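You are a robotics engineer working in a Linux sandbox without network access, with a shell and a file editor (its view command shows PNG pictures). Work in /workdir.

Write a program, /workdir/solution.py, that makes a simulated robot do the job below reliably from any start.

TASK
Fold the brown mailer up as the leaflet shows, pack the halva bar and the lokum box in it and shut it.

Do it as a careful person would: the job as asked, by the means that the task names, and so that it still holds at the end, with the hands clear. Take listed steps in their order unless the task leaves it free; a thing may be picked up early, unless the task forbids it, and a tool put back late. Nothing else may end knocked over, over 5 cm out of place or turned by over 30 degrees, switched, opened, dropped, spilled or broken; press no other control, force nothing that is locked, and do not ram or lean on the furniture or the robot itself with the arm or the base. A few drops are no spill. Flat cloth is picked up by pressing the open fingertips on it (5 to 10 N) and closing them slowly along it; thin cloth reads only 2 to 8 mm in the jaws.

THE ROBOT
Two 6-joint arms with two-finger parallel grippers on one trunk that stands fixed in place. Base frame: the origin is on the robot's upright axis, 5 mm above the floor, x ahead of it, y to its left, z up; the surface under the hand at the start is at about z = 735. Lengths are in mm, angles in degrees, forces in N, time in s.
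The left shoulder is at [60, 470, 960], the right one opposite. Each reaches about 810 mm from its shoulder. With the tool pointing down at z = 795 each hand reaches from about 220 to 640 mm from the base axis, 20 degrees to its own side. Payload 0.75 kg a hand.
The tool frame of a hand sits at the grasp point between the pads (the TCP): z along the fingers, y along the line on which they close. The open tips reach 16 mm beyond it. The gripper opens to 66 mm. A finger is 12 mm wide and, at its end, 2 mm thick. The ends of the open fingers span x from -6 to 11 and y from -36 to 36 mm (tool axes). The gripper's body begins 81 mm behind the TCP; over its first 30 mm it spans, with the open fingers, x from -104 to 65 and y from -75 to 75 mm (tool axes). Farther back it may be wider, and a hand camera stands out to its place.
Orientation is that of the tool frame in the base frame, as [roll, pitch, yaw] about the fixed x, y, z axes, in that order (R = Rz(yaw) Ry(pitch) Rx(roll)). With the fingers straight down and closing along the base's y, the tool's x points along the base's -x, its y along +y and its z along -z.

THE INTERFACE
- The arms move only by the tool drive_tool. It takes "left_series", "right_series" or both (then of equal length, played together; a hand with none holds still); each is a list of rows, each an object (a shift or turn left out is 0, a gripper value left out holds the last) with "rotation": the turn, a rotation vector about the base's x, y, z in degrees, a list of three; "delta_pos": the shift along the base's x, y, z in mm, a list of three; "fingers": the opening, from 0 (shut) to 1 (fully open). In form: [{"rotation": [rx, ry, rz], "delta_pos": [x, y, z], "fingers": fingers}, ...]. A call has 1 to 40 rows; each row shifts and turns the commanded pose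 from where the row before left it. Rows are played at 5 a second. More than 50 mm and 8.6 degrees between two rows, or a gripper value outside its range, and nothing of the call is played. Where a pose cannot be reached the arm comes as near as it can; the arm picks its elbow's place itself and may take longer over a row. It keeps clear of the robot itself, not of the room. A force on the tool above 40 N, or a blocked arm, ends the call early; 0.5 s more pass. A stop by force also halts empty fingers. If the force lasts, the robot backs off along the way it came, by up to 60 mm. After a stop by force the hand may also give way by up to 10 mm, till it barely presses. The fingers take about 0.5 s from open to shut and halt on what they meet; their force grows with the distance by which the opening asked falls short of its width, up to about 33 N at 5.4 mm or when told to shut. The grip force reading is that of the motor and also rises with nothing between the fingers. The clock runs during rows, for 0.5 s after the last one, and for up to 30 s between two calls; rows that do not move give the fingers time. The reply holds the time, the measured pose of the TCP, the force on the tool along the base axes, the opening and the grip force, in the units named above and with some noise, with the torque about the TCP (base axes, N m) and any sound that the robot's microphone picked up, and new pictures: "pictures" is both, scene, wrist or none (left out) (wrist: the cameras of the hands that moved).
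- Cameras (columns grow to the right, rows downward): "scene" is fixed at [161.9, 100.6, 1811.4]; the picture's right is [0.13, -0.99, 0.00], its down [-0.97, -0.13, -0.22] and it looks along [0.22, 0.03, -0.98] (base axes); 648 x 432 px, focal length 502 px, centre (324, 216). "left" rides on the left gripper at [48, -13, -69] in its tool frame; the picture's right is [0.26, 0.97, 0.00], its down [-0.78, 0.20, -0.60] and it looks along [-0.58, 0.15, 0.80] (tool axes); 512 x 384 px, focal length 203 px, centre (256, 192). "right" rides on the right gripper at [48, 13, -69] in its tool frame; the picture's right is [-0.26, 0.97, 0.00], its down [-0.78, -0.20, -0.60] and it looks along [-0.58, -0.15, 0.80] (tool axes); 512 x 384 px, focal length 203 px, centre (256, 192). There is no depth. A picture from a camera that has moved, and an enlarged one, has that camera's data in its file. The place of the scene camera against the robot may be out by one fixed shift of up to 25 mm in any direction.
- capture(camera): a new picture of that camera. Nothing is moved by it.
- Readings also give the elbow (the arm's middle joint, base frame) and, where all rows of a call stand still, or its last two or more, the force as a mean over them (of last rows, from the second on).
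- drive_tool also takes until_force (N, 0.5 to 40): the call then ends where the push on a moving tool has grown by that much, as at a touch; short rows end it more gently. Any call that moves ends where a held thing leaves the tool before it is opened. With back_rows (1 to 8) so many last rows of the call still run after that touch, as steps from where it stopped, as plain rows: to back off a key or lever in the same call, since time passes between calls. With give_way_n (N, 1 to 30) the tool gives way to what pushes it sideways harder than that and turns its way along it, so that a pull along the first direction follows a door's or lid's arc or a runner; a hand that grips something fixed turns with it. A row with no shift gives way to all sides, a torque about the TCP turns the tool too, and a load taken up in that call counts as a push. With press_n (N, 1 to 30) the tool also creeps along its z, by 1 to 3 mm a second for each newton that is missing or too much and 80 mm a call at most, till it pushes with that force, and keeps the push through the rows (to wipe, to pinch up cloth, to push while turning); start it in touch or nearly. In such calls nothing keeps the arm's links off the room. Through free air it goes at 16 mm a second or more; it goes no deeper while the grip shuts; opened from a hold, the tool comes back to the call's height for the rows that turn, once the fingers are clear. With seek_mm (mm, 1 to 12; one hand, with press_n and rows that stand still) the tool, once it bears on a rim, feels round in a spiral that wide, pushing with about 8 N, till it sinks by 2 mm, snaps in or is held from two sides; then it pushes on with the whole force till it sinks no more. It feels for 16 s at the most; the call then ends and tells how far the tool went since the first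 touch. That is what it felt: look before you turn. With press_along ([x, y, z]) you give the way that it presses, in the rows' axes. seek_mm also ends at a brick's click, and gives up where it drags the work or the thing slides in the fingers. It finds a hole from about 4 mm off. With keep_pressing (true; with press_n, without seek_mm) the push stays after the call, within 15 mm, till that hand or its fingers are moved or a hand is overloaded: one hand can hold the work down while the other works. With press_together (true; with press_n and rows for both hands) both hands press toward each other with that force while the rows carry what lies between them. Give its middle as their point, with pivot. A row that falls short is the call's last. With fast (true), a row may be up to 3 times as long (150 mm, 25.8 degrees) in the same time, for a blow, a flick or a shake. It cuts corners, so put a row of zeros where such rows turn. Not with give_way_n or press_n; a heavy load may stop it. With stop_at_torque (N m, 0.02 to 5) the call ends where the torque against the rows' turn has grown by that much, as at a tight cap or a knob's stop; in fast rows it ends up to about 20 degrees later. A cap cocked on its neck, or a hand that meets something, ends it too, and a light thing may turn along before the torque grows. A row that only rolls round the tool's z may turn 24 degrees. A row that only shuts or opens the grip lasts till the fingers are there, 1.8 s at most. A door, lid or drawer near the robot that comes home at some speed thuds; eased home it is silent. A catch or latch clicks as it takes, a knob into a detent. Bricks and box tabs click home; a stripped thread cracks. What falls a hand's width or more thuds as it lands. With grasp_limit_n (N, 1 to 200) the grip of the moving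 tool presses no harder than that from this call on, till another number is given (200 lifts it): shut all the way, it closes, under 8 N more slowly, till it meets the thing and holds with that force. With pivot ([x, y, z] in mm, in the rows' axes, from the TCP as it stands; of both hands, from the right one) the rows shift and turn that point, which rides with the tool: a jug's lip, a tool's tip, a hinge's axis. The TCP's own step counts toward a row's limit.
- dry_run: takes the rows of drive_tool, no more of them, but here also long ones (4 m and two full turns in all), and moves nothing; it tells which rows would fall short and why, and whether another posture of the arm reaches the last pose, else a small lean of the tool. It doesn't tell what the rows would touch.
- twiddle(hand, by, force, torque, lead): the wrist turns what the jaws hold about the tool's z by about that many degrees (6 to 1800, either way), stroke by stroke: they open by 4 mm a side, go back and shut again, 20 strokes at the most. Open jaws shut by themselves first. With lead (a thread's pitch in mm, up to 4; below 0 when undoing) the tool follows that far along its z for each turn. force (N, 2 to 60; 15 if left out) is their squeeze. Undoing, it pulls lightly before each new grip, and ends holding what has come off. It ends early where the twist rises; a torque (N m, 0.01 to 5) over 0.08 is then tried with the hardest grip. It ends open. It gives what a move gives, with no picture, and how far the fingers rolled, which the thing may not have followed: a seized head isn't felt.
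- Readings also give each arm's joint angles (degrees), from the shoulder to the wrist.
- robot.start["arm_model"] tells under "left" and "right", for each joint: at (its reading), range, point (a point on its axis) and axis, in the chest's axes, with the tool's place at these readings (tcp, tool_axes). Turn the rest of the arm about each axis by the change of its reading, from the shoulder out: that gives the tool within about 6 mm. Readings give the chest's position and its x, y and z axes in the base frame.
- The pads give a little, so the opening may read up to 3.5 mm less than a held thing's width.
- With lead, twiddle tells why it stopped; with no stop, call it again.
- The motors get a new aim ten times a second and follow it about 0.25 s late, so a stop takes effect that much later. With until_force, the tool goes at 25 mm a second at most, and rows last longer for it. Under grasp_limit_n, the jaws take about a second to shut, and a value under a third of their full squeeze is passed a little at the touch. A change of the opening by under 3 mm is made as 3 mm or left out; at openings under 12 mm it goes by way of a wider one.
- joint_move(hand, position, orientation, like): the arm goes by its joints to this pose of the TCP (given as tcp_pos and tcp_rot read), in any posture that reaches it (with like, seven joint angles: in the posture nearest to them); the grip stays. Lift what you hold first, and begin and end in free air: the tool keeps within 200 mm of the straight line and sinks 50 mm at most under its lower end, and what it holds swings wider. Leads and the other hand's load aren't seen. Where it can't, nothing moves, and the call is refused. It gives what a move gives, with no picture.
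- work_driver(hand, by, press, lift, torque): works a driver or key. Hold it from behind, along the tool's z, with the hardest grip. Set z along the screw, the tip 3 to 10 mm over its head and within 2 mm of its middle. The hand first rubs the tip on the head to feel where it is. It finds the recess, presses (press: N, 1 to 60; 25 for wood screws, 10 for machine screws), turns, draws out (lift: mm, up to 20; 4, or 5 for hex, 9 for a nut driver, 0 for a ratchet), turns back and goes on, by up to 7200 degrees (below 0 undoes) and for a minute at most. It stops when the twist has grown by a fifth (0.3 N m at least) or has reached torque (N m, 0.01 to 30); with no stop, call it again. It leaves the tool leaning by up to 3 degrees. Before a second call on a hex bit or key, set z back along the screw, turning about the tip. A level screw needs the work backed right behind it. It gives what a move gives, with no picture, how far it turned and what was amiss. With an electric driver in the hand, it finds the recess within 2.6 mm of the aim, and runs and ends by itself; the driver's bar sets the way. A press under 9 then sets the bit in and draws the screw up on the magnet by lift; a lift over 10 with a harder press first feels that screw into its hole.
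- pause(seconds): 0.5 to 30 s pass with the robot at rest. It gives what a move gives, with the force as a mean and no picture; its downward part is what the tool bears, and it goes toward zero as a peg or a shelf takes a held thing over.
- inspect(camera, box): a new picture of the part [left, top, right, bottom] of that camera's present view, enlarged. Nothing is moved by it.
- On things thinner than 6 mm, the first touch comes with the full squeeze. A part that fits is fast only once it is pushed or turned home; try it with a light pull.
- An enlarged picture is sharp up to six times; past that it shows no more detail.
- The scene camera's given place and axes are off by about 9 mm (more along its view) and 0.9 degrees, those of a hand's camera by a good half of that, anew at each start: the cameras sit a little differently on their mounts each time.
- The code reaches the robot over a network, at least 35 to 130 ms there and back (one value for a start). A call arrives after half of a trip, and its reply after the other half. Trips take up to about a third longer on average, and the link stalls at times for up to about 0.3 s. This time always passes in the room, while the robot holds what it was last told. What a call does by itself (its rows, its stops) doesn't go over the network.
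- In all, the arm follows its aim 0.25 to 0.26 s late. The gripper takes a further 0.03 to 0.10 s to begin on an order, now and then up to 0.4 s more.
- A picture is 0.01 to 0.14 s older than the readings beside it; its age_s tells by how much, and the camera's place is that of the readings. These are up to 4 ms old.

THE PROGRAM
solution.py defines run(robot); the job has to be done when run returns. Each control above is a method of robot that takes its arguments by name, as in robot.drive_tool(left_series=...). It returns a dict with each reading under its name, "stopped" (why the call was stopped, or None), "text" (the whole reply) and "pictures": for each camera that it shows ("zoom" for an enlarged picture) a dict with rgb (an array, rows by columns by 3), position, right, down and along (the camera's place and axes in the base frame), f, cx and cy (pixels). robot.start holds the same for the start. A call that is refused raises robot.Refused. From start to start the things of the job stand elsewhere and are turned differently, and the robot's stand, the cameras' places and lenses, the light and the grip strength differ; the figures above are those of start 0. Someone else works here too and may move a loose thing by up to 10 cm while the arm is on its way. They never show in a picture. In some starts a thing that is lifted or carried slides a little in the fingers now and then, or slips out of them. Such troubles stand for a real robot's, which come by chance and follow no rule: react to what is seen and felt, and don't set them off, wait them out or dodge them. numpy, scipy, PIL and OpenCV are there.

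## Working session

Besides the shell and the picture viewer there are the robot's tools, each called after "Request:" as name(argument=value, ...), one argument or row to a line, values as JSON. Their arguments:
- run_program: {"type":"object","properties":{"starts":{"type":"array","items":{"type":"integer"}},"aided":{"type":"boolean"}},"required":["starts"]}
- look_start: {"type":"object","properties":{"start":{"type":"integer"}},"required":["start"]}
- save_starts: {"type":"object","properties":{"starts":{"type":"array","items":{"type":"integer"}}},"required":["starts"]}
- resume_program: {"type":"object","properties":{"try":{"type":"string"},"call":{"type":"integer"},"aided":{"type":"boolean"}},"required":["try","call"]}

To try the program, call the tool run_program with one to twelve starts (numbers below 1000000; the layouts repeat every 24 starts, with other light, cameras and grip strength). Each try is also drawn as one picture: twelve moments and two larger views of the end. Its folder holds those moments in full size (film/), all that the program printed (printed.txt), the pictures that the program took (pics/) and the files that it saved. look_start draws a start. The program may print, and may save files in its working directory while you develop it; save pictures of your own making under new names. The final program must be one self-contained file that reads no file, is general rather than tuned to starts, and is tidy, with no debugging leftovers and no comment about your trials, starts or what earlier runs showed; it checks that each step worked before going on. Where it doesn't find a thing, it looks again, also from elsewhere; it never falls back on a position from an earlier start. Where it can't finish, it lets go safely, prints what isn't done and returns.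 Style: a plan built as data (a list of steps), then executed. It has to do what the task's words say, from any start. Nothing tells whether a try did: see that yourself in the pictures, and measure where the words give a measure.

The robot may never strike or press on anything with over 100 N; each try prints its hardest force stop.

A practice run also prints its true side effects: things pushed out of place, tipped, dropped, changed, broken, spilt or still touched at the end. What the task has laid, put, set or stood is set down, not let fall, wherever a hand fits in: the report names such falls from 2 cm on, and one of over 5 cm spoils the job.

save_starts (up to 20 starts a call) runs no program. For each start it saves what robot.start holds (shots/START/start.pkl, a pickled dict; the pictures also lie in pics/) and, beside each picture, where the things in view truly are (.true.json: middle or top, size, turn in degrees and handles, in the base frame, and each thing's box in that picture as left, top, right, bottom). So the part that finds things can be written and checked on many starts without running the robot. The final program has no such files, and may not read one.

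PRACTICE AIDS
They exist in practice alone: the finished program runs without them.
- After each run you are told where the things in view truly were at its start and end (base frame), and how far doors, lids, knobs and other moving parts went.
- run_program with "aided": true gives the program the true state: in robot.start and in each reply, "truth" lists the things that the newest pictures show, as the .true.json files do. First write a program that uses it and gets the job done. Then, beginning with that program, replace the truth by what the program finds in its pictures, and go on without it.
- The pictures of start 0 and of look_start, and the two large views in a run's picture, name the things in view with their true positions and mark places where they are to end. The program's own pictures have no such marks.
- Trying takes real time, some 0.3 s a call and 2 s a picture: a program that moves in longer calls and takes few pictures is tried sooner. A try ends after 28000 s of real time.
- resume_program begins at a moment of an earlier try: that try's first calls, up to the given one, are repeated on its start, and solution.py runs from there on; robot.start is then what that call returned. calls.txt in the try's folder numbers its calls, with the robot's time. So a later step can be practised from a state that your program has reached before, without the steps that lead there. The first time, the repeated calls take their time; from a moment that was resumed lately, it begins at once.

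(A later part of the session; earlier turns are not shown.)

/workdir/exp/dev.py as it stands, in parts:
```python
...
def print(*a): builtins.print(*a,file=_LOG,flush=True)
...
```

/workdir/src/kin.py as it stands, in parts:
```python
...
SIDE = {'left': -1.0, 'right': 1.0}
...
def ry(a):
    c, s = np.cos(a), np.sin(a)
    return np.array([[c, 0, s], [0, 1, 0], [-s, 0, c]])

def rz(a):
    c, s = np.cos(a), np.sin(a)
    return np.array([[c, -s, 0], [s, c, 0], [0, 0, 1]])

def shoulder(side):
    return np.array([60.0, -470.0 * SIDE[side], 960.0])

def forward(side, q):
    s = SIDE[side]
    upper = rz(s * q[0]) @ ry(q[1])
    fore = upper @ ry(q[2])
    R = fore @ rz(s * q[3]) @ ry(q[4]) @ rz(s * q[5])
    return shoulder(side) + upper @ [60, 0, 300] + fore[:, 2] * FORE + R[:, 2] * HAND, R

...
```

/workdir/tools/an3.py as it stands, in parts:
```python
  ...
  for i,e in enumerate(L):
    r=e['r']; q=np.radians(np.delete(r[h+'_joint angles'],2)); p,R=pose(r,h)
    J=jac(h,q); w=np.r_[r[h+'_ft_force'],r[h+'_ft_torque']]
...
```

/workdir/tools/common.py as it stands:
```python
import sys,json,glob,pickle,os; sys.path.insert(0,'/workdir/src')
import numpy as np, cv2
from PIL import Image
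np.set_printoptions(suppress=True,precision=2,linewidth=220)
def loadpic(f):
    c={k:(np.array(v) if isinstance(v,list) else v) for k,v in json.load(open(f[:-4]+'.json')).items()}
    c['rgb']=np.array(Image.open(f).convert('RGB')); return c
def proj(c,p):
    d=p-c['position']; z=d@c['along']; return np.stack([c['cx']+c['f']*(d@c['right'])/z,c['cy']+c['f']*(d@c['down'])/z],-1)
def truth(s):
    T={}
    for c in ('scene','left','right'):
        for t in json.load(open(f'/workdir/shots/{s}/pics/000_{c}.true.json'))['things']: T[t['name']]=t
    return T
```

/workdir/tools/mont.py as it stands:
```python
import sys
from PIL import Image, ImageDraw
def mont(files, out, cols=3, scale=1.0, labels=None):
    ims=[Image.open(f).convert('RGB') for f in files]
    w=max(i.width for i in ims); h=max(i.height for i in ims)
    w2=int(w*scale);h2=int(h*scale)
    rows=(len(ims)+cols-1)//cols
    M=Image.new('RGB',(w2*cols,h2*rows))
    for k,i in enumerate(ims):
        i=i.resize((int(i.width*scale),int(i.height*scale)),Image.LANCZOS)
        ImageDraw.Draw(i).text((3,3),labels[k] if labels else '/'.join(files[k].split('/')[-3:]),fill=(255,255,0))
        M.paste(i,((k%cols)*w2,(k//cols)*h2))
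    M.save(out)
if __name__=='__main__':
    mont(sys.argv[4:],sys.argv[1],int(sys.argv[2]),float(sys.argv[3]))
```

View /workdir/view/a.png

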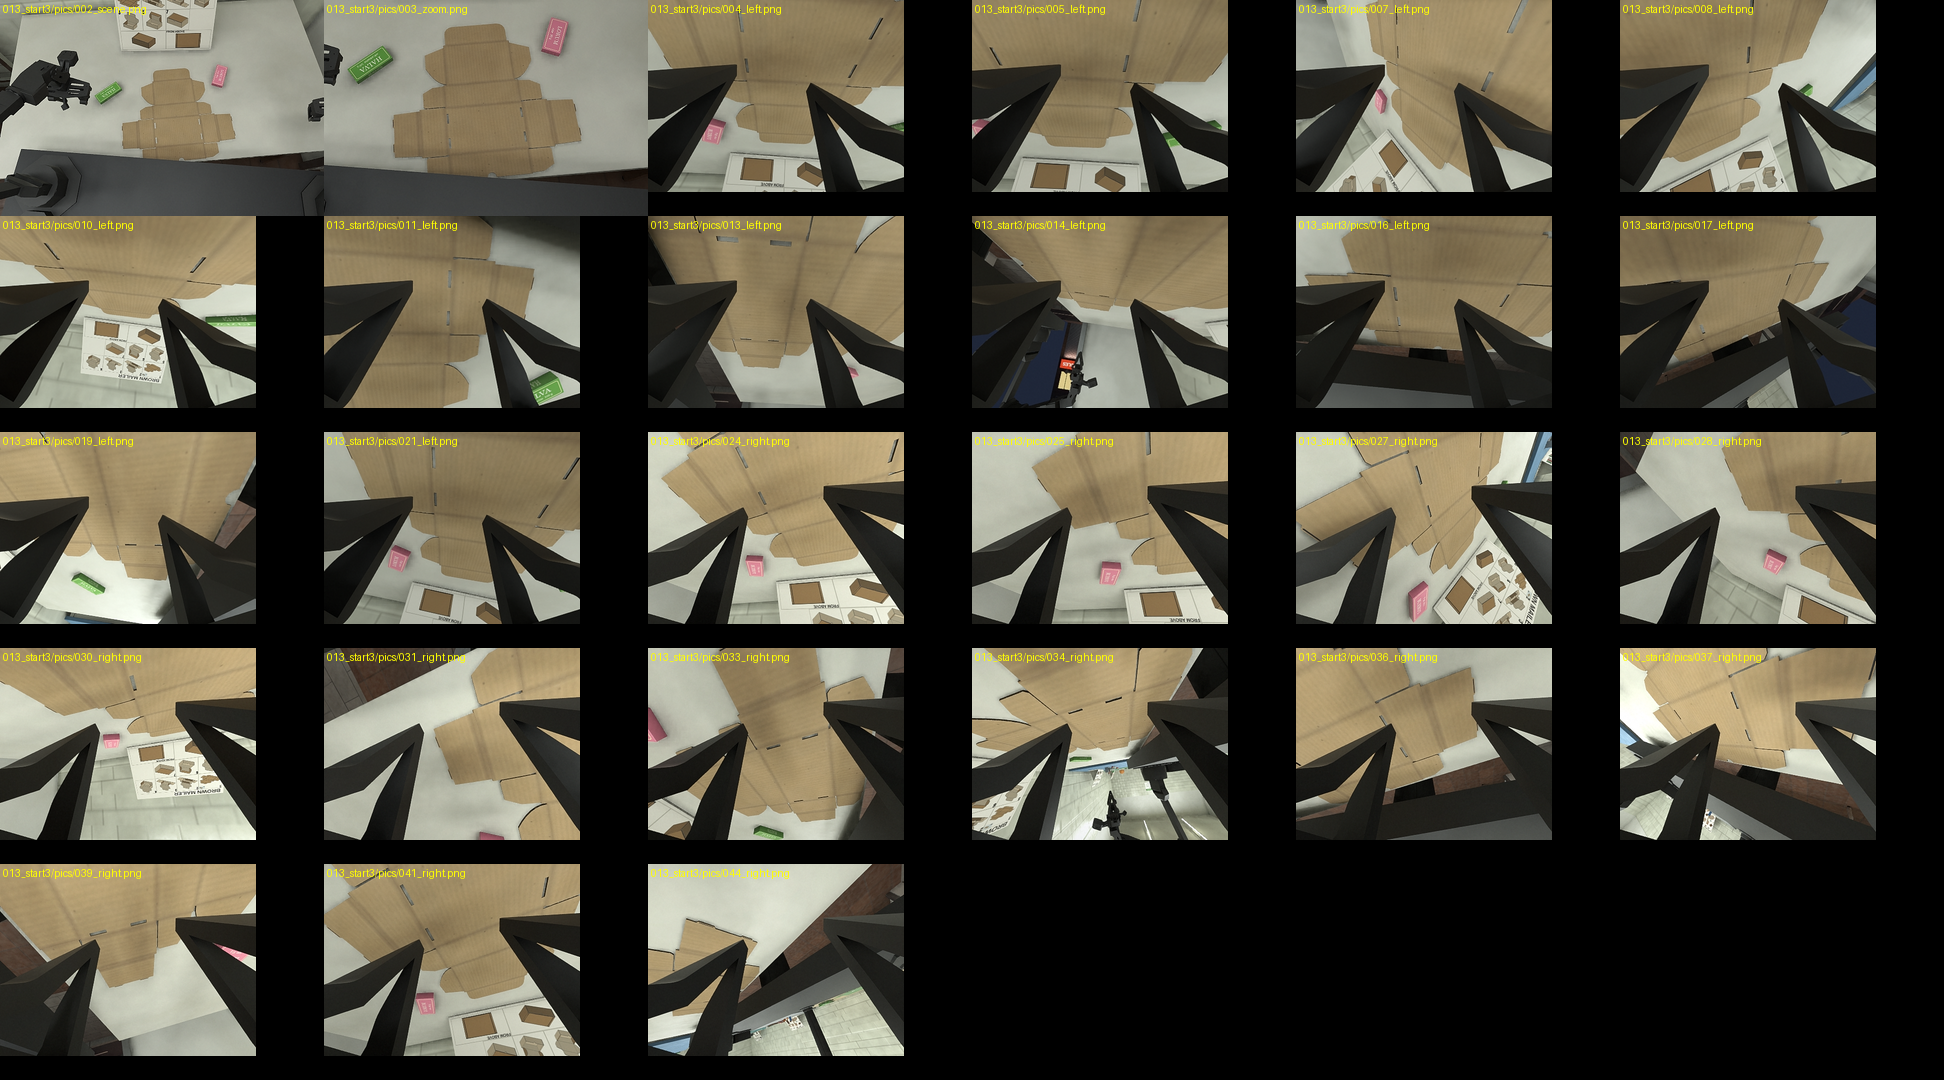

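```bash
cd /workdir && cat > src/model.py <<'EOF'

# ---------------------------------------------------------------- the mailer
# Mailer frame: origin in the middle of the floor panel, x to the right, y toward the lid, z up.

CARD = 3.0


def mailer_panels():
    """Name -> (parent, point on the hinge, direction away from the parent, outline), all lying flat."""
    def both(half):
        return half + [(-x, y) for x, y in reversed(half)]

    corner = [(60 + 22 * np.cos(a), 267.5 + 22 * np.sin(a)) for a in np.radians([0, 22.5, 45, 67.5, 90])]
    panels = {
        'floor': (None, (0, 0), (0, 1), both([(98.2, -59), (98.2, 59)])),
        'front': ('floor', (0, -59), (0, -1), both([(11, -120), (95, -120), (95, -59)])
                  + [(-8, -112), (0, -109), (8, -112)]),
        'back': ('floor', (0, 59), (0, 1), both([(95, 59), (95, 120)])),
        'lid': ('back', (0, 120), (0, 1), both([(87, 120), (87, 234.5)])),
        'flap': ('lid', (0, 234.5), (0, 1), both([(82, 234.5)] + corner)),
    }
    ear = [(95, 62.3), (146, 62.3), (149.5, 66), (149.5, 102), (126, 116.3), (95, 118.3)]
    wing = [(87, 122.5), (95, 124), (107, 129.5), (119, 141), (130, 155), (139, 171), (139, 209.5), (87, 228)]
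    for side, s in SIDE.items():
        for name, parent, hinge, outline in (
                ('front ear', 'front', 95, [(x, -y) for x, y in reversed(ear)]),
                ('back ear', 'back', 95, ear),
                ('wing', 'lid', 87, wing),
                ('outer', 'floor', 98.2, [(98.2, -60.4), (159.2, -60.4), (159.2, 60.4), (98.2, 60.4)]),
                ('top', side + ' outer', 159.2, [(159.2, -60.4), (166.2, -56), (166.2, 56), (159.2, 60.4)]),
                ('inner', side + ' top', 166.2, [(166.2, -56), (224, -53), (224, 53), (166.2, 56)])):
            panels[f'{side} {name}'] = (parent, (s * hinge, 0), (s, 0), [(s * x, y) for x, y in outline][::int(s)])
    return panels


PANELS = mailer_panels()


def panel_frames(angles):
    """Name -> (R, t), which take a panel's flat points to where they are at these fold angles."""
    frames = {}
    for name, (parent, point, away, _) in PANELS.items():
        R, t = frames.get(parent, (np.eye(3), np.zeros(3)))
        point = np.array([*point, 0.0])
        fold = turn(np.radians(angles.get(name, 0.0)) * np.array([away[1], -away[0], 0.0]))
        frames[name] = R @ fold, t + R @ (point - fold @ point)
    return frames
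EOF
cat >> src/kin.py <<'EOF'

def turn(v):
    return cv2.Rodrigues(np.asarray(v, float))[0]
EOF
sed -i '1i import cv2' src/kin.py
cat > tools/cal1.py <<'EOF'
from common import *
exec(open('/workdir/src/kin.py').read()); exec(open('/workdir/src/model.py').read())
from scipy.optimize import least_squares
from scipy.ndimage import map_coordinates
# flat outline samples
P=[];N=[]
polys=[np.array(p[3],np.float32) for p in PANELS.values()]
for poly in polys:
    for a,b in zip(poly,np.roll(poly,-1,0)):
        L=np.linalg.norm(b-a); n=np.array([b[1]-a[1],a[0]-b[0]])/L
        k=max(1,int(L/3))
        for t in (np.arange(k)+.5)/k:
            p=a+(b-a)*t
            if abs(p[0])>223 and 18<abs(p[1])<44: continue
            if all(cv2.pointPolygonTest(q,tuple(map(float,p+n*d)),False)<0 for q in polys for d in(1,6)): P.append([*p,0]);N.append([*n,0])
P=np.array(P);N=np.array(N); T=np.c_[-N[:,1],N[:,0],N[:,2]]
def fit(c,R,t,draw=None,prior=(30,.1)):
    im=c['rgb'].astype(np.float32)+4
    a=np.log(im[...,0]/im[...,2]); lum=im.mean(2)
    Rc=np.array([c['right'],c['down'],c['along']]); 
    Rm=Rc@R; tm=Rc@(t-c['position']); x=np.zeros(6)
    def pr(x,P):
        q=(P@Rm.T+tm)@turn(x[3:]).T+x[:3]; return c['f']*q[:,:2]/np.maximum(q[:,2:],1)+[c['cx']-.5,c['cy']-.5]
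    for rng in (40,30,20,12,6,4):
        u1,u2=pr(x,P+[0,0,1.5]),pr(x,P-[0,0,1.5]); tt=pr(x,P+T)-pr(x,P); tt/=np.linalg.norm(tt,axis=1)[:,None]
        n=np.c_[tt[:,1],-tt[:,0]]; n*=np.sign(((pr(x,P+N)-pr(x,P))*n).sum(1))[:,None]
        top=((u1-u2)*n).sum(1)>0; Q=P+np.where(top,1.5,-1.5)[:,None]*[0,0,1]; u=pr(x,Q)
        s=np.arange(-rng-4,rng+4.1,.5); g=u[:,None]+s[None,:,None]*n[:,None]
        pa=map_coordinates(a,[g[...,1],g[...,0]],order=1); pl=map_coordinates(lum,[g[...,1],g[...,0]],order=1)
        W=np.lib.stride_tricks.sliding_window_view
        k=np.linspace(-4,4,17); k=-k*np.exp(-k*k/8); k/=k[:8].sum()
        sc=W(pa,17,1)@k; l=W(pl,17,1); sc[(l[...,0]<50)|(l[...,-1]<70)|(l[...,-3]<70)]=0
        i=sc.argmax(1); ok=(sc.max(1)>.18)&(i>0)&(i<sc.shape[1]-1); d=s[8:-8][i]
        tg=(u+d[:,None]*n)[ok]
        r=least_squares(lambda x:np.r_[((pr(x,Q[ok])-tg)*n[ok]).sum(1),x[:3]/prior[0]*rng,x[3:]/prior[1]*rng],x,loss='cauchy',f_scale=rng/6,x_scale=[1,1,1,.01,.01,.01]); x=r.x
    if draw:
        o=c['rgb'].copy()
        for p,k in zip(pr(x,Q),ok):
            if abs(p).max()<2000: cv2.circle(o,tuple(np.round(p).astype(int).tolist()),0,(0,255,0) if k else (255,0,0))
        Image.fromarray(o).save(draw)
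    Rm2=turn(x[3:])@Rm; tm2=turn(x[3:])@tm+x[:3]
    Rc2=Rm2@R.T; pos=t-Rc2.T@tm2
    return Rc,Rc2,pos,ok.sum(),np.median(abs(r.fun[:-6]))
if __name__=='__main__':
  out=[]
  for run,st in (('013_start16',16),('013_start0',0),('013_start3',3)):
    m=truth(st)['brown mailer']; R=rz(np.radians({16:-89.75,0:-70,3:-80.6}[st])); t=np.array(m['centre'])
    L=pickle.load(open(f'runs/{run}/log.pkl','rb'))
    for h in SIDE:
        es=L[1:13] if h=='left' else L[14:26]
        for f,e in zip(sorted(glob.glob(f'runs/{run}/pics/*_{h}.png'))[1:],es):
            c=loadpic(f); Rc,Rc2,pos,n,res=fit(c,R,t,f'/tmp/f_{st}_{os.path.basename(f)}')
            r=e['r']; Rt=Rotation.from_euler('xyz',r[h+'_tcp_rot'],degrees=True).as_matrix(); tip=np.array(r[h+'_tcp_pos'])+Rt[:,2]*16
            tip2=pos+Rc2.T@Rc@(tip-c['position']); rv=np.degrees(Rotation.from_matrix(Rc2.T@Rc).as_rotvec())
            np.set_printoptions(precision=1,floatmode='fixed',sign=' ')
            if st!=0: print(st,h[0],e['tag'].ljust(11),n,round(res,2),'tip',tip2-tip,'rot',rv,'tool',Rt.T@rv)
            out.append(dict(st=st,h=h,r=r,dp=tip2-tip,rv=rv,n=n,res=res,f=f))
  pickle.dump(out,open('/tmp/cal1.pkl','wb'))
EOF
python3 tools/cal1.py; python3 tools/mont.py view/a.png 4 0.8 $(ls /tmp/f_16_* | sed -n '1,4p;13,16p')
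```

```text
16 l 0,0,0       213 0.04 tip [ 4.3  6.7  1.1] rot [-1.5  4.0  0.0] tool [ 1.5  4.0 -0.0]
16 l 0,0,0       174 0.05 tip [ 3.9  5.2 -0.1] rot [-1.5  3.6  1.0] tool [ 1.5  3.6 -1.0]
16 l 45,-90,0    238 0.02 tip [ 17.1   1.8   6.0] rot [-3.3  0.6  1.2] tool [ 3.3 -0.4 -1.3]
16 l 30,90,0     176 0.07 tip [ 1.9  8.2  0.2] rot [-1.4  4.9  1.1] tool [ 1.4  4.8  1.5]
16 l 35,180,0    172 0.03 tip [10.4 16.6 -2.1] rot [ 0.5  2.7  2.0] tool [-1.5  2.7 -1.3]
16 l 25,0,0      130 0.06 tip [ 4.7  1.4  4.3] rot [-3.8  4.4  1.1] tool [ 3.9  4.4  0.6]
16 l 0,0,90      282 0.03 tip [ 0.5  0.5  0.8] rot [-1.1  3.4  0.8] tool [ 3.4 -1.1 -0.7]
16 l 40,-90,90   209 0.01 tip [11.2 -2.0  9.0] rot [-2.4  1.0  1.3] tool [-0.1 -2.4 -1.6]
16 l 0,0,180     114 0.06 tip [-3.6  3.3 -0.1] rot [-1.2  3.5  0.8] tool [-1.2 -3.6 -0.7]
16 l 40,-90,180  182 0.03 tip [ 2.9 -0.3  5.9] rot [-2.2  1.2  1.3] tool [-2.2 -0.4 -1.7]
16 l 0,0,-80     90 0.02 tip [ 0.0  9.8  1.4] rot [-1.5  2.9  0.4] tool [-2.6  1.9 -0.6]
16 l 0,0,0       214 0.04 tip [ 5.1  6.8  1.6] rot [-1.6  3.7  0.0] tool [ 1.6  3.7 -0.5]
16 r 0,0,0       231 0.01 tip [ 2.0 -6.6  9.7] rot [ 0.7  3.0 -4.2] tool [-0.7  3.0  4.2]
16 r 0,0,0       187 0.04 tip [ 1.5 -5.7  8.9] rot [ 0.7  2.5 -5.1] tool [-0.7  2.6  5.1]
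16 r 45,-90,0    234 0.01 tip [ 13.6 -10.7   9.9] rot [ 2.5  3.3 -4.5] tool [-2.4 -0.9  5.5]
16 r 30,90,0     172 0.07 tip [ 0.3 -3.4  8.0] rot [ 0.7  1.8 -4.2] tool [-0.8  3.7  2.8]
16 r 35,180,0    189 0.19 tip [  1.5 -15.9   3.6] rot [ 1.4  1.6 -5.4] tool [ 1.9  1.7  5.2]
16 r 25,0,0      157 0.05 tip [ 6.0 -2.0 12.8] rot [ 1.1  3.0 -4.6] tool [-2.9  3.0  3.8]
16 r 0,0,90      272 0.07 tip [ 1.4 -2.7  9.5] rot [ 1.3  2.5 -5.0] tool [-2.6 -1.4  4.9]
16 r 40,-90,90   259 0.07 tip [10.4 -7.2 13.2] rot [ 2.3  3.3 -4.9] tool [ 0.6 -2.5  5.8]
16 r 0,0,180     175 0.07 tip [-0.1 -2.5  8.9] rot [ 1.6  3.6 -4.9] tool [ 1.7 -3.7  4.8]
16 r 40,-90,180  209 0.47 tip [ 6.0 -5.2 13.0] rot [ 2.2  3.9 -4.7] tool [ 2.3 -1.0  6.0]
16 r 0,0,-80     107 0.08 tip [-0.1 -7.6  9.6] rot [ 1.2  3.5 -4.8] tool [ 3.4  1.1  4.9]
16 r 0,0,0       217 0.02 tip [ 2.7 -7.3  9.5] rot [ 0.8  3.2 -4.3] tool [-0.7  2.7  4.7]
3 l 0,0,0       201 0.02 tip [ 1.5 -5.7 -2.6] rot [-0.8 -1.4 -2.1] tool [ 0.8 -1.4  2.1]
3 l 0,0,0       191 0.04 tip [ 1.2 -1.8 -2.8] rot [-1.5 -1.7 -2.6] tool [ 1.5 -1.7  2.6]
3 l 45,-90,0    246 0.02 tip [ 1.6  0.8 -5.4] rot [ 0.9 -2.9 -0.6] tool [-0.9 -1.6  2.5]
3 l 30,90,0     209 0.03 tip [ 0.3 -0.6 -3.0] rot [-1.6 -0.1 -2.9] tool [ 1.6 -1.6  2.4]
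3 l 35,180,0    196 0.02 tip [-2.5 -3.4 -0.7] rot [-0.2 -0.4 -3.2] tool [ 2.0 -0.4  2.5]
3 l 25,0,0      139 0.02 tip [ 1.5 -0.8 -4.2] rot [-2.5 -1.6 -1.6] tool [ 1.6 -1.6  2.5]
3 l 0,0,90      163 0.03 tip [ 1.4 -7.9 -1.3] rot [-1.6 -0.8 -2.4] tool [-0.8 -1.5  2.4]
3 l 40,-90,90   157 0.06 tip [ 2.6 -2.3 -0.9] rot [-0.0 -2.5 -1.2] tool [-1.1  0.0  2.5]
3 l 0,0,180     104 0.03 tip [-3.1 -9.3 -1.6] rot [-0.8 -0.4 -2.5] tool [-0.7  0.5  2.5]
3 l 40,-90,180  124 0.03 tip [ 1.0 -8.1 -0.5] rot [ 0.2 -1.3 -2.3] tool [ 0.4 -0.1  2.6]
3 l 0,0,-80     160 0.06 tip [-5.0 -3.2 -1.7] rot [-0.5 -1.2 -2.6] tool [ 1.3  0.6  2.5]
3 l 0,0,0       194 0.03 tip [ 1.0 -4.9 -2.4] rot [-1.0 -1.8 -2.1] tool [ 1.0 -1.5  2.3]
3 r 0,0,0       206 0.03 tip [14.7 -6.4 -3.6] rot [-2.4 -5.0  3.4] tool [ 2.4 -5.0 -3.4]
3 r 0,0,0       185 0.02 tip [15.0 -6.3 -3.8] rot [-2.5 -4.2  4.7] tool [ 2.5 -4.2 -4.7]
3 r 45,-90,0    271 0.02 tip [ -5.8  -0.3 -17.4] rot [-3.1 -2.5  5.8] tool [ 3.1  2.4 -5.8]
3 r 30,90,0     165 0.05 tip [18.2 -4.4  5.8] rot [-2.2 -4.8  4.1] tool [ 2.3 -6.2 -1.2]
3 r 35,180,0    184 0.04 tip [  9.2   7.0  10.6] rot [-1.2 -4.1  5.9] tool [-2.3 -4.2 -5.5]
3 r 25,0,0      152 0.45 tip [ 12.2 -14.4 -12.7] rot [-2.4 -3.2  4.8] tool [ 4.2 -3.2 -3.4]
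3 r 0,0,90      300 0.01 tip [10.5 13.3 -5.5] rot [-2.4 -4.0  4.8] tool [ 4.1  2.6 -4.7]
3 r 40,-90,90   301 0.03 tip [-7.6 13.0 -4.2] rot [-2.7 -2.5  5.9] tool [-1.8  3.0 -6.0]
3 r 0,0,180     147 0.06 tip [-8.8  9.9 -7.3] rot [-3.3 -2.5  4.6] tool [-3.4  2.7 -4.4]
3 r 40,-90,180  181 0.33 tip [-23.1   9.6  -6.1] rot [-3.3 -2.6  5.5] tool [-3.5 -0.5 -5.9]
3 r 0,0,-80     123 0.05 tip [-2.9 -8.7 -2.8] rot [-2.4 -4.2  4.0] tool [-3.8 -2.6 -4.2]
3 r 0,0,0       210 0.03 tip [12.9 -6.3 -6.0] rot [-2.5 -5.0  3.7] tool [ 2.5 -4.6 -4.2]
```

View /workdir/view/a.png

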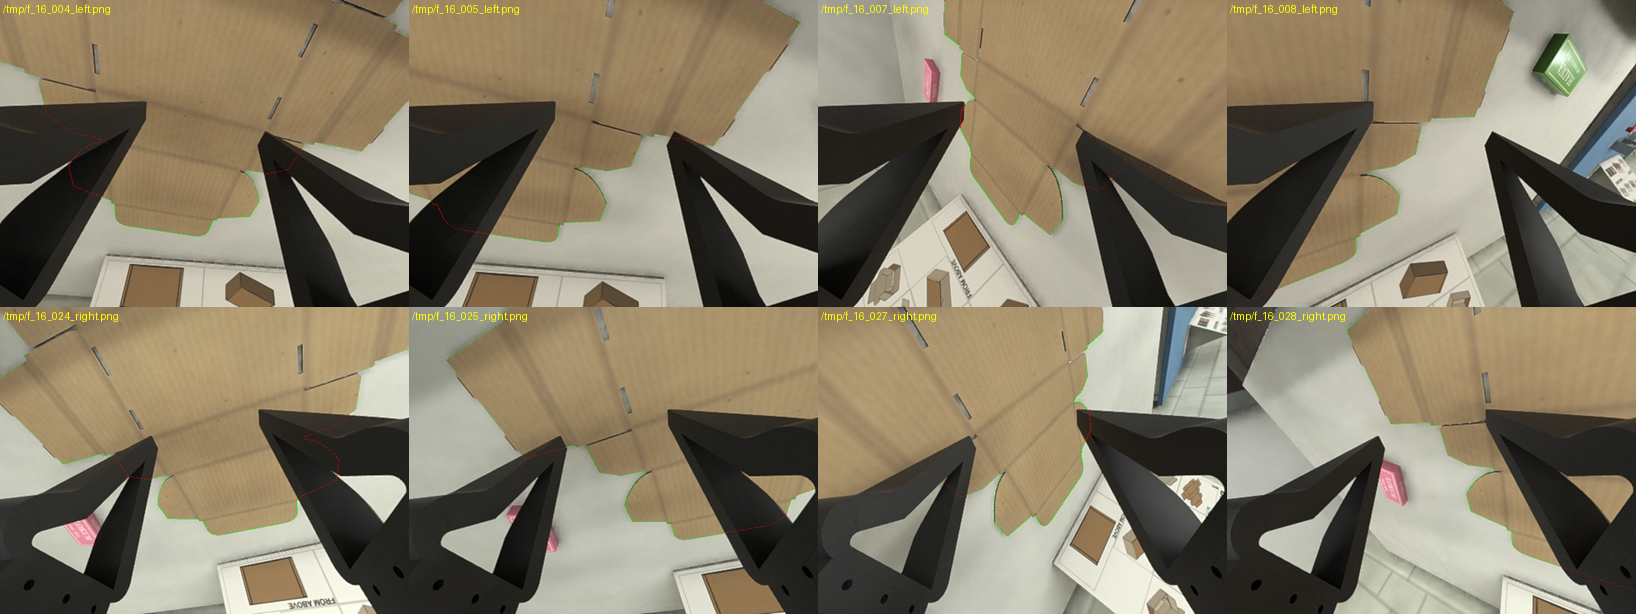

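```bash
cd /workdir && cat > tools/cal2.py <<'EOF'
from common import *
exec(open('/workdir/src/kin.py').read())
from scipy.optimize import least_squares
np.set_printoptions(precision=1,floatmode='fixed',sign=' ')
O=pickle.load(open('/tmp/cal1.pkl','rb'))
def grav(h,q):
    # d(height of masses)/dq  (Nm)
    def U(q):
        p,R=forward(h,q); w=p-R[:,2]*200; e=shoulder(h)+rz(SIDE[h]*q[0])@ry(q[1])@[60,0,300]
        return (9*(w+R@[-15,0,80])[2]+8*w[2]+15*e[2])/1000
    return -np.array([(U(q+1e-5*v)-U(q))/1e-5 for v in np.eye(6)])
for o in O:
    o['q']=np.radians(np.delete(o['r'][o['h']+'_joint angles'],2)); o['g']=grav(o['h'],o['q'])
def res(o,x,y):
    q=o['q']; p,R=forward(o['h'],q); p2,R2=forward(o['h'],q+np.radians(x[:6]+y[:6]*o['g']+y[6:12]*np.tanh(o['g']/.03)))
    dp=p2+R2@(x[6:9]+[0,0,16])-p-R[:,2]*16; rv=np.degrees(Rotation.from_matrix(R2@turn(np.radians(x[9:12]))@R.T).as_rotvec())
    return np.r_[dp-o['dp'],(rv-o['rv'])*3]
keys=[(s,h) for s in (16,0,3) for h in SIDE]
for w in (1000,.3):
    def f(z): return np.concatenate([res(o,z[12+12*keys.index((o['st'],o['h'])):][:12],z[:12]) for o in O]+[z[:12]*w,z[12:]/np.tile([3]*6+[4]*3+[.4]*3,6)])
    s=least_squares(f,np.zeros(84),loss='soft_l1',max_nfev=25)
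    print('sag',s.x[:6]*10,'lash',s.x[6:12]); r=s.fun[:6*len(O)].reshape(6,-1,6)
    for k,x,rr in zip(keys,s.x[12:].reshape(6,12),r): print(k,x[:6],x[6:9],x[9:],'rms',np.sqrt((rr**2).mean(0)))
print(r[5]); print(r[0])
EOF
python3 tools/cal2.py
```

```text
sag [ 0.0 -0.0 -0.0 -0.0 -0.0 -0.0] lash [ 0.0 -0.0  0.0 -0.0 -0.0 -0.0]
(16, 'left') [-1.8 -0.2 -0.1  3.7  1.4 -2.9] [-3.7  1.5  1.6] [ 0.5  0.4  0.0] rms [ 0.9  0.6  0.8  1.0  1.3  0.7]
(16, 'right') [-1.7 -0.2  0.1  3.4  1.0  1.5] [-1.2 -1.6 -7.9] [ 0.0 -0.2  0.0] rms [ 0.8  0.5  0.7  0.8  1.1  0.7]
(0, 'left') [-0.9 -0.7  0.8  2.5 -0.5  0.3] [ 2.9 -5.5  3.0] [ 0.6 -0.5 -0.0] rms [ 0.4  0.5  0.4  0.5  0.3  0.4]
(0, 'right') [ 0.6 -0.4  0.4 -0.9 -1.2 -2.4] [-1.3  2.2  0.5] [-0.1 -0.2 -0.0] rms [  2.1   2.9   1.9  11.3   3.4   0.7]
(3, 'left') [ 0.6 -0.3  0.4 -0.1 -1.5 -1.8] [-2.1  3.0  2.8] [ 0.2 -0.6  0.0] rms [ 1.0  1.2  0.6  1.0  0.6  0.7]
(3, 'right') [ 2.0  0.5 -0.3 -5.5 -0.3  0.2] [-11.7  -9.0   3.0] [ 0.0 -0.3  0.0] rms [ 0.5  0.5  0.6  0.8  1.2  0.4]
sag [ 0.0  0.2 -1.1 -1.4 -0.9 -4.4] lash [-0.0 -0.4  0.6 -0.0  0.0  0.0]
(16, 'left') [-1.8 -0.0 -0.2  3.7  1.4 -2.9] [-3.6  1.5  1.7] [ 0.5  0.4  0.0] rms [ 0.9  0.6  0.8  1.0  1.3  0.6]
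(16, 'right') [-1.7 -0.0 -0.0  3.4  1.1  1.5] [-1.1 -1.6 -7.9] [ 0.0 -0.2  0.0] rms [ 0.8  0.4  0.7  0.8  1.1  0.7]
(0, 'left') [-0.9 -0.6  0.6  2.5 -0.5  0.3] [ 3.0 -5.4  3.1] [ 0.6 -0.5 -0.0] rms [ 0.4  0.4  0.4  0.5  0.2  0.4]
(0, 'right') [ 0.6 -0.2  0.3 -0.9 -1.1 -2.4] [-1.2  2.2  0.5] [-0.1 -0.2 -0.0] rms [  2.0   2.9   1.9  11.3   3.4   0.8]
(3, 'left') [ 0.5 -0.1  0.2 -0.1 -1.5 -1.9] [-2.1  3.1  2.8] [ 0.2 -0.6  0.0] rms [ 1.0  1.1  0.6  1.0  0.6  0.7]
(3, 'right') [ 2.0  0.6 -0.4 -5.4 -0.3  0.1] [-11.7  -9.1   3.0] [ 0.0 -0.3  0.0] rms [ 0.4  0.5  0.6  0.8  1.1  0.4]
[[-0.4  0.1 -0.2  0.1  0.2  0.4]
 [ 0.0 -0.3  0.2 -0.1  0.1  0.5]
 [ 0.3 -0.7  0.3  1.1  1.0  0.7]
 [ 0.1 -0.4 -0.6 -0.3 -0.2  0.1]
 [-0.5  1.0  0.8  0.0  0.3 -0.5]
 [-0.4  0.1 -1.0 -1.9 -1.7  0.1]
 [ 0.4 -0.2 -0.2  0.4  0.5 -0.1]
 [ 0.6  0.2  0.1  0.6  0.8  0.1]
 [-0.2 -0.6  1.3  1.2 -3.1 -0.4]
 [ 0.8 -0.4 -0.5  0.8  0.6  0.2]
 [-0.6 -0.6 -0.7  0.2 -0.8  0.8]
 [-0.1  0.3  0.3  0.3  0.5  0.2]]
[[ 0.3 -0.1 -0.3  0.1 -0.1 -0.0]
 [-0.6  0.9  0.6 -0.2 -0.2 -0.2]
 [-0.2 -0.1  0.6  0.1 -2.0  1.7]
 [-1.0 -0.2  0.1  0.1  0.8  0.2]
 [-0.9  0.1  0.0  1.9 -0.1  0.9]
 [-2.0 -1.1 -0.2  1.3 -2.7  0.1]
 [ 0.5 -0.1  0.2  0.7  1.0  0.1]
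 [ 0.9 -0.6  0.2  0.5 -0.8  0.2]
 [-0.7 -0.5  1.3  0.9 -2.0 -0.6]
 [ 0.3  0.4  0.2  1.1 -1.2  0.3]
 [ 0.5  0.8 -2.4  2.0 -0.1  0.7]
 [ 0.7 -0.7 -0.5  0.2 -0.5  0.3]]
```

```bash
cd /workdir
cat > tools/cal3.py <<'EOF'
from common import *
exec(open('/workdir/src/kin.py').read())
np.set_printoptions(precision=1,floatmode='fixed',sign=' ')
for h in SIDE:
  M=[];ims=[]
  for s in range(24):
    r=pickle.load(open(f'shots/{s}/start.pkl','rb')); c=r['pictures'][h]
    R=Rotation.from_euler('xyz',r[h+'_tcp_rot'],degrees=True).as_matrix(); p=R.T@(np.array(c['position'])-r[h+'_tcp_pos'])
    Rc=R.T@np.array([c['right'],c['down'],c['along']]).T
    M.append(np.r_[p,Rotation.from_matrix(Rc).as_euler('xyz',degrees=True),c['f'],c['cx'],c['cy']]); ims.append(c['rgb'])
    if s in(0,3,16): print(s,h,M[-1])
  print(np.mean(M,0),np.std(M,0))
  if h=='right': Image.fromarray(np.vstack([np.hstack([cv2.resize(i[80:230,150:390],None,fx=1.3,fy=1.3) for i in ims[k*6:k*6+6]]) for k in range(4)])).save('view/a.png')
EOF
python3 tools/cal3.py
```

```text
0 left [ 47.4 -12.7 -68.8 -36.7  -0.0  75.3 203.4 256.0 192.0]
3 left [ 47.1 -12.5 -68.8 -36.7  -0.0  75.3 203.4 256.0 192.0]
16 left [ 46.9 -12.7 -68.8 -36.6  -0.1  75.2 203.4 256.0 192.0]
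[ 47.4 -12.6 -68.8 -36.7  -0.0  75.2 203.4 256.0 192.0] [ 0.2  0.1  0.1  0.0  0.1  0.1  0.0  0.0  0.0]
0 right [ 48.5  12.9 -68.0 -36.7  -0.1 104.8 203.4 256.0 192.0]
3 right [ 49.4  13.2 -67.4 -36.6  -0.0 104.9 203.4 256.0 192.0]
16 right [ 48.6  12.6 -68.1 -36.7  -0.0 104.9 203.4 256.0 192.0]
[ 48.5  12.6 -68.1 -36.7  -0.0 104.8 203.4 256.0 192.0] [ 0.2  0.2  0.2  0.0  0.1  0.1  0.0  0.0  0.0]
```

View /workdir/view/a.png

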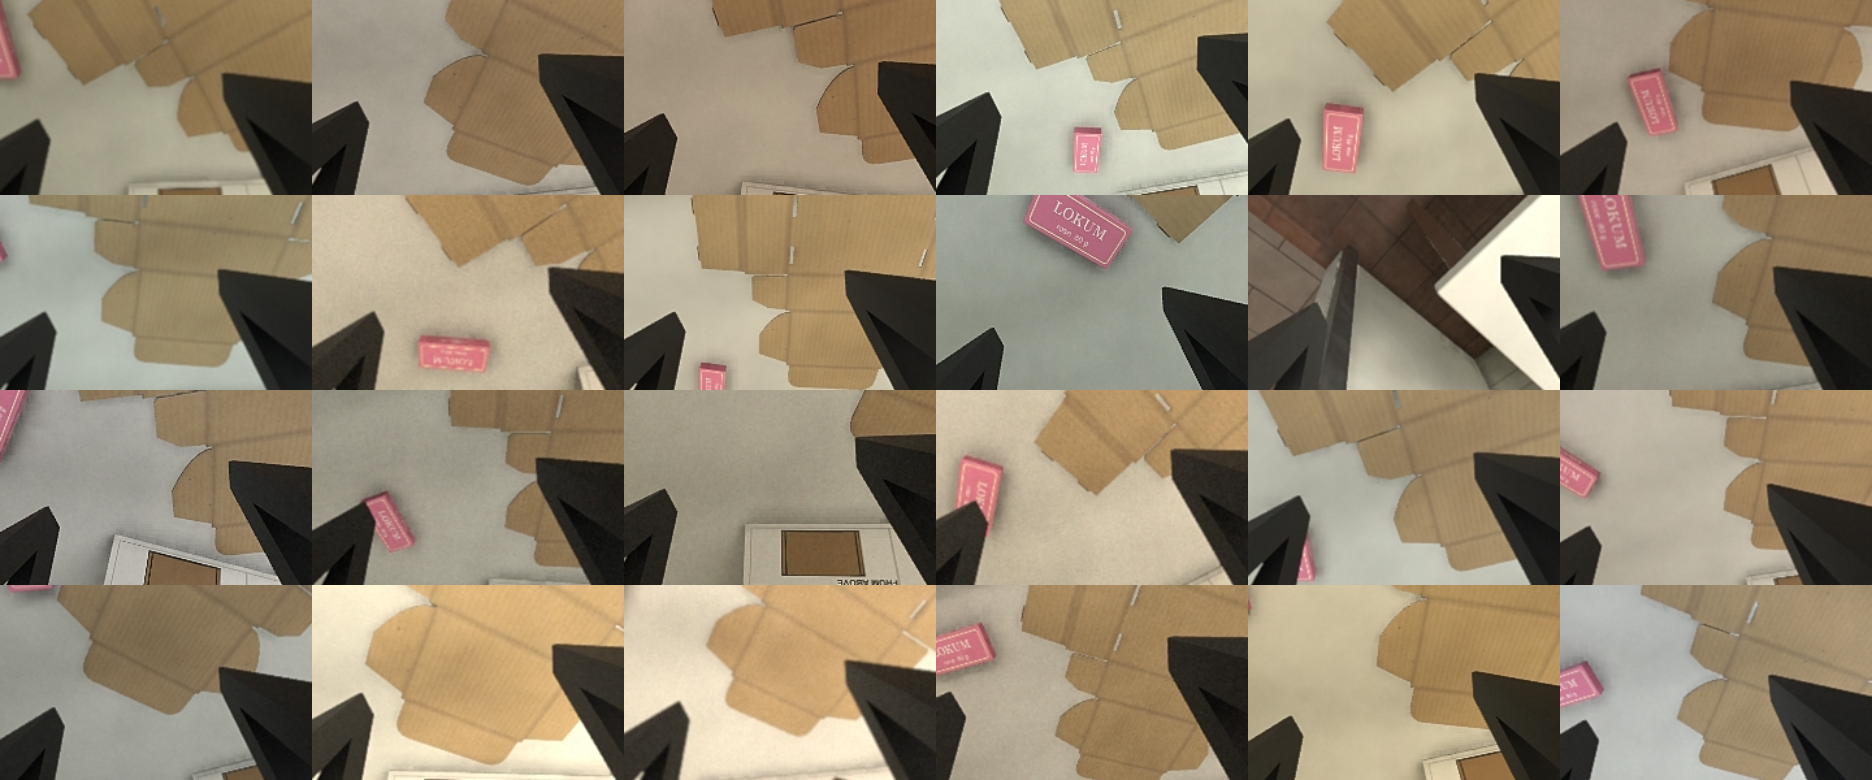

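```bash
cd /workdir && cat > tools/cal4.py <<'EOF'
from common import *
exec(open('/workdir/src/kin.py').read())
from scipy.optimize import least_squares
from scipy.ndimage import map_coordinates
np.set_printoptions(precision=2,floatmode='fixed',sign=' ')
anch={(16,'left'):[-3.7,1.5,1.6,.5,.4,0],(16,'right'):[-1.2,-1.6,-7.9,0,-.2,0],(0,'left'):[2.9,-5.5,3,.6,-.5,0],(0,'right'):[-1.3,2.2,.5,-.1,-.2,0],(3,'left'):[-2.1,3,2.8,.2,-.6,0],(3,'right'):[-11.7,-9,3,0,-.3,0]}
I={}
for (s,h) in anch:
    I[s,h]=np.percentile([loadpic(f)['rgb'].mean(2) for f in sorted(glob.glob(f'runs/013_start{s}/pics/*_{h}.png'))],70,axis=0)
def pts(m):
    x0,a,t,al,al2,be,zt,g=m; P=[];N=[]
    for s in(-1,1):
        for d in np.arange(3,36,3.):
            P.append([x0+a+al*d,s*(33+t+be*d),zt-d]);N.append([al,s*be,-1])
            P.append([x0-a-al2*d,s*(33+g*d),zt-d]);N.append([-al2,s*g,-1])
        for d in(-.5,0,.5): P.append([x0+a*d,s*33,zt]);N.append([1,0,0])
    return np.array(P),np.array(N)
def pr(h,x,P):
    s=SIDE[h]; Rc=Rotation.from_euler('xyz',[-36.7,0,90+14.8*s],degrees=True).as_matrix(); c=np.array([48+.55*s,12.6*s,-68.45+.35*s])
    D=turn(np.radians(x[3:])); c=D@(c-[0,0,16])+[0,0,16]+x[:3]
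    q=(P-c)@(D@Rc); return 203.4*q[:,:2]/q[:,2:]+[255.5,191.5]
m=np.array([0,5,2,.4,.4,.32,16,0]); X=np.array(list(anch.values())); X0=X.copy()
for rng in(14,8,4,3):
    obs=[]
    for (k,im),x in zip(I.items(),X):
        P,T=pts(m); u=pr(k[1],x,P); t=pr(k[1],x,P+T*.1)-u; n=np.c_[t[:,1],-t[:,0]]/np.linalg.norm(t,axis=1)[:,None]
        cen=pr(k[1],x,np.c_[0*P[:,0],np.sign(P[:,1])*36,0*P[:,0]]); n*=np.sign(((u-cen)*n).sum(1))[:,None]
        s=np.arange(-rng,rng+.01,.1); g=u[:,None]+s[None,:,None]*n[:,None]
        p=map_coordinates(cv2.GaussianBlur(im,(0,0),1),[g[...,1],g[...,0]],order=3); d=s[np.gradient(p,axis=1).argmax(1)]
        obs.append((u+d[:,None]*n,n))
    def f(z):
        P=pts(z[:8])[0]; XX=z[8:].reshape(-1,6)
        return np.concatenate([((pr(k[1],x,P)-tg)*n).sum(1) for k,x,(tg,n) in zip(I,XX,obs)]+[((XX-X0)/[1,1,1,.2,.2,.5]).ravel()])
    r=least_squares(f,np.r_[m,X.ravel()],loss='soft_l1'); m=r.x[:8]; X=r.x[8:].reshape(-1,6)
    print(m,np.median(abs(r.fun)))
print(X-X0); print(r.fun[:300].reshape(6,-1).mean(0))
o=[]
for (k,im),x in zip(I.items(),X):
    a=cv2.resize(np.dstack([im]*3).astype(np.uint8),None,fx=2,fy=2)
    for p in pr(k[1],x,pts(m)[0]): cv2.circle(a,tuple(np.round(p*2+.5).astype(int).tolist()),1,(0,255,0))
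    o.append(a[180:600,150:900])
Image.fromarray(np.hstack(o[4:])).save('view/a.png')
EOF
python3 tools/cal4.py
```

```text
[ 4.23  4.66 -0.38  0.22  0.38  0.45 15.30  0.10] 0.1237118433703682
[  3.57   5.01   1.23   0.21   0.33   0.42  15.63   0.08] 0.07546544623542291
[  3.53   4.97   1.41   0.21   0.33   0.41  15.65   0.09] 0.08687279095605649
[  3.51   4.97   1.52   0.21   0.33   0.42  15.64   0.09] 0.09327403127251277
[[-0.31 -0.80  1.09 -0.04  0.02  0.24]
 [-0.16  0.71  0.37  0.04  0.01 -0.32]
 [-0.11 -0.10 -0.82 -0.02  0.04  0.25]
 [ 0.18 -0.01 -0.08 -0.02 -0.01  0.19]
 [-0.33  0.00 -0.85 -0.02  0.01  0.18]
 [ 0.97 -0.04  0.29  0.02 -0.07  0.23]]
[ 0.09 -0.00  0.02 -0.05 -0.02 -0.02 -0.05 -0.02  0.08  0.02  0.06 -0.05 -0.09  0.02  0.02  0.05  0.07  0.05  0.02 -0.00  0.02  0.08 -0.04  0.01  0.01  0.01  0.01 -0.03  0.04  0.01 -0.01 -0.01 -0.01 -0.03  0.01 -0.01
 -0.03  0.00 -0.01 -0.00  0.01 -0.04 -0.03 -0.07 -0.03 -0.04 -0.03 -0.06  0.03  0.04]
```

View /workdir/view/a.png

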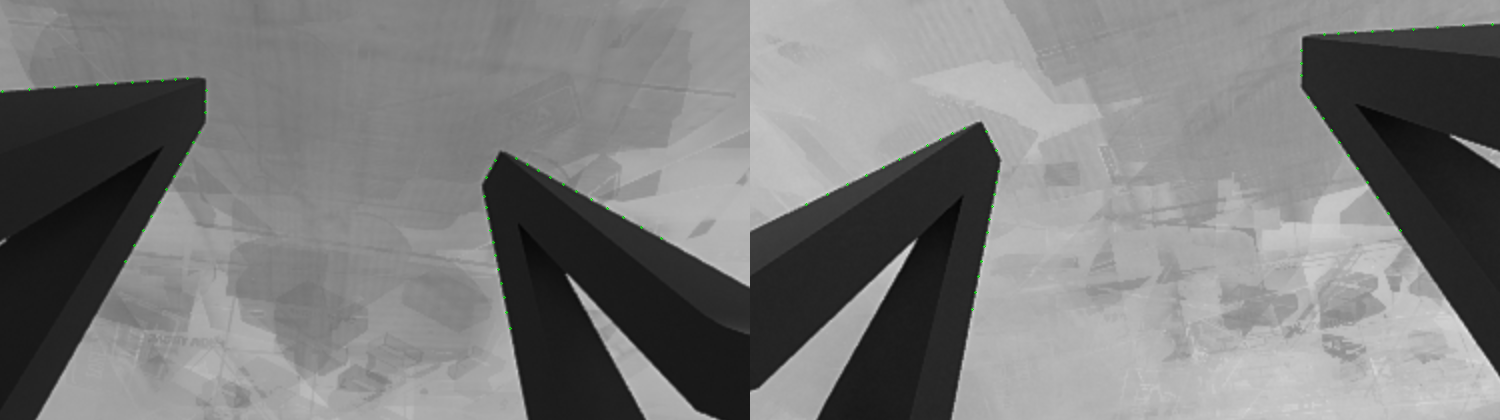

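```bash
cd /workdir && sed -i 's/x0,a,t,al,al2,be,zt,g=m;/x0,a,t,al,al2,be,zt,g=m; g=0; al=.33;/' tools/cal4.py && python3 tools/cal4.py | head -10
cat > tools/col.py <<'EOF'
from common import *
exec(open('/workdir/src/kin.py').read())
np.set_printoptions(precision=2,floatmode='fixed',sign=' ')
out={k:[] for k in('table','card','green','pink','lum')}
for s in range(24):
    c=loadpic(f'shots/{s}/pics/000_scene.png'); im=cv2.GaussianBlur(c['rgb'].astype(np.float32),(0,0),.7)+2
    g=np.stack(np.meshgrid(np.arange(220,620,4.),np.arange(-520,520,4.),[740.]),-1).reshape(-1,3); u=proj(c,g).astype(int)
    u=u[(u>=0).all(1)&(u<[648,432]).all(1)]; p=np.log(im[u[:,1],u[:,0]]); f=np.c_[p[:,0]-p[:,1],p[:,1]-p[:,2],p[:,1]]
    t=np.median(f[p[:,2]>np.percentile(p[:,2],70)],0); f=f-t; br=f[:,2]>-1.1
    out['table'].append(t); out['card'].append(np.median(f[br&(f[:,0]>.1)&(f[:,1]>.15)],0)); out['green'].append(np.median(f[br&(f[:,0]<-.2)],0)); out['pink'].append(np.median(f[br&(f[:,0]>.35)&(f[:,1]<0)],0))
    out['lum'].append(np.percentile(f[(f[:,2]<-.8)&(abs(f[:,0])<.15),2],[10,50,95]))
for k,v in out.items(): print(k,np.nanmean(v,0),np.nanmin(v,0),np.nanmax(v,0))
EOF
python3 tools/col.py 2>/dev/null; python3 -c "
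import pickle
r=pickle.load(open('/workdir/shots/0/start.pkl','rb')); print(r.keys()); print({k:type(v) for k,v in r['pictures']['left'].items()})"
```

```text
[  4.30   4.49  -0.31  53.60   0.15  -0.02  15.62 -33.52] 0.3373564678910218
[  3.55   4.94   0.50  61.02   0.17   0.04  15.86 -30.08] 0.2559016479635744
[    3.44     4.85     1.43  2028.10     0.17     0.05    15.86   336.56] 0.27016743579869973
[     3.37      4.77      2.01 -11103.48      0.17      0.05     15.86   6937.69] 0.26834465124309925
[[-0.18 -0.58  1.33  0.24 -0.38 -0.07]
 [-0.09  0.43  0.71 -0.20 -0.12  0.02]
 [-0.30  0.11 -1.31  1.10  0.14  0.03]
 [ 0.19 -0.26 -0.25 -0.96 -0.00  0.33]
 [-0.26  0.15 -0.75  0.26 -0.07 -0.12]
 [ 0.80 -0.14  0.26 -0.07 -1.88  0.32]]
table [ 0.03  0.10  5.27] [-0.03  0.02  5.14] [ 0.11  0.18  5.50]
card [ 0.16  0.24 -0.40] [ 0.15  0.23 -0.50] [ 0.17  0.25 -0.32]
green [-0.31  0.49 -0.25] [-0.35  0.32 -0.69] [-0.23  0.59 -0.14]
pink [ 0.45 -0.16 -0.49] [ 0.40 -0.18 -0.65] [ 0.49 -0.13 -0.37]
lum [-1.74 -1.23 -0.88] [-2.27 -1.78 -1.00] [-1.52 -1.07 -0.81]
dict_keys(['stopped', 'text', 'time_s', 'left_tcp_pos', 'left_tcp_rot', 'left_ft_force', 'left_ft_torque', 'left_width', 'left_finger_force', 'left_joint angles', 'left_elbow', 'right_tcp_pos', 'right_tcp_rot', 'right_ft_force', 'right_ft_torque', 'right_width', 'right_finger_force', 'right_joint angles', 'right_elbow', 'chest position', 'chest axes', 'pictures', 'arm_model'])
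{'position': <class 'numpy.ndarray'>, 'right': <class 'numpy.ndarray'>, 'down': <class 'numpy.ndarray'>, 'along': <class 'numpy.ndarray'>, 'f': <class 'float'>, 'cx': <class 'float'>, 'cy': <class 'float'>, 'age_s': <class 'float'>, 'rgb': <class 'numpy.ndarray'>}
```

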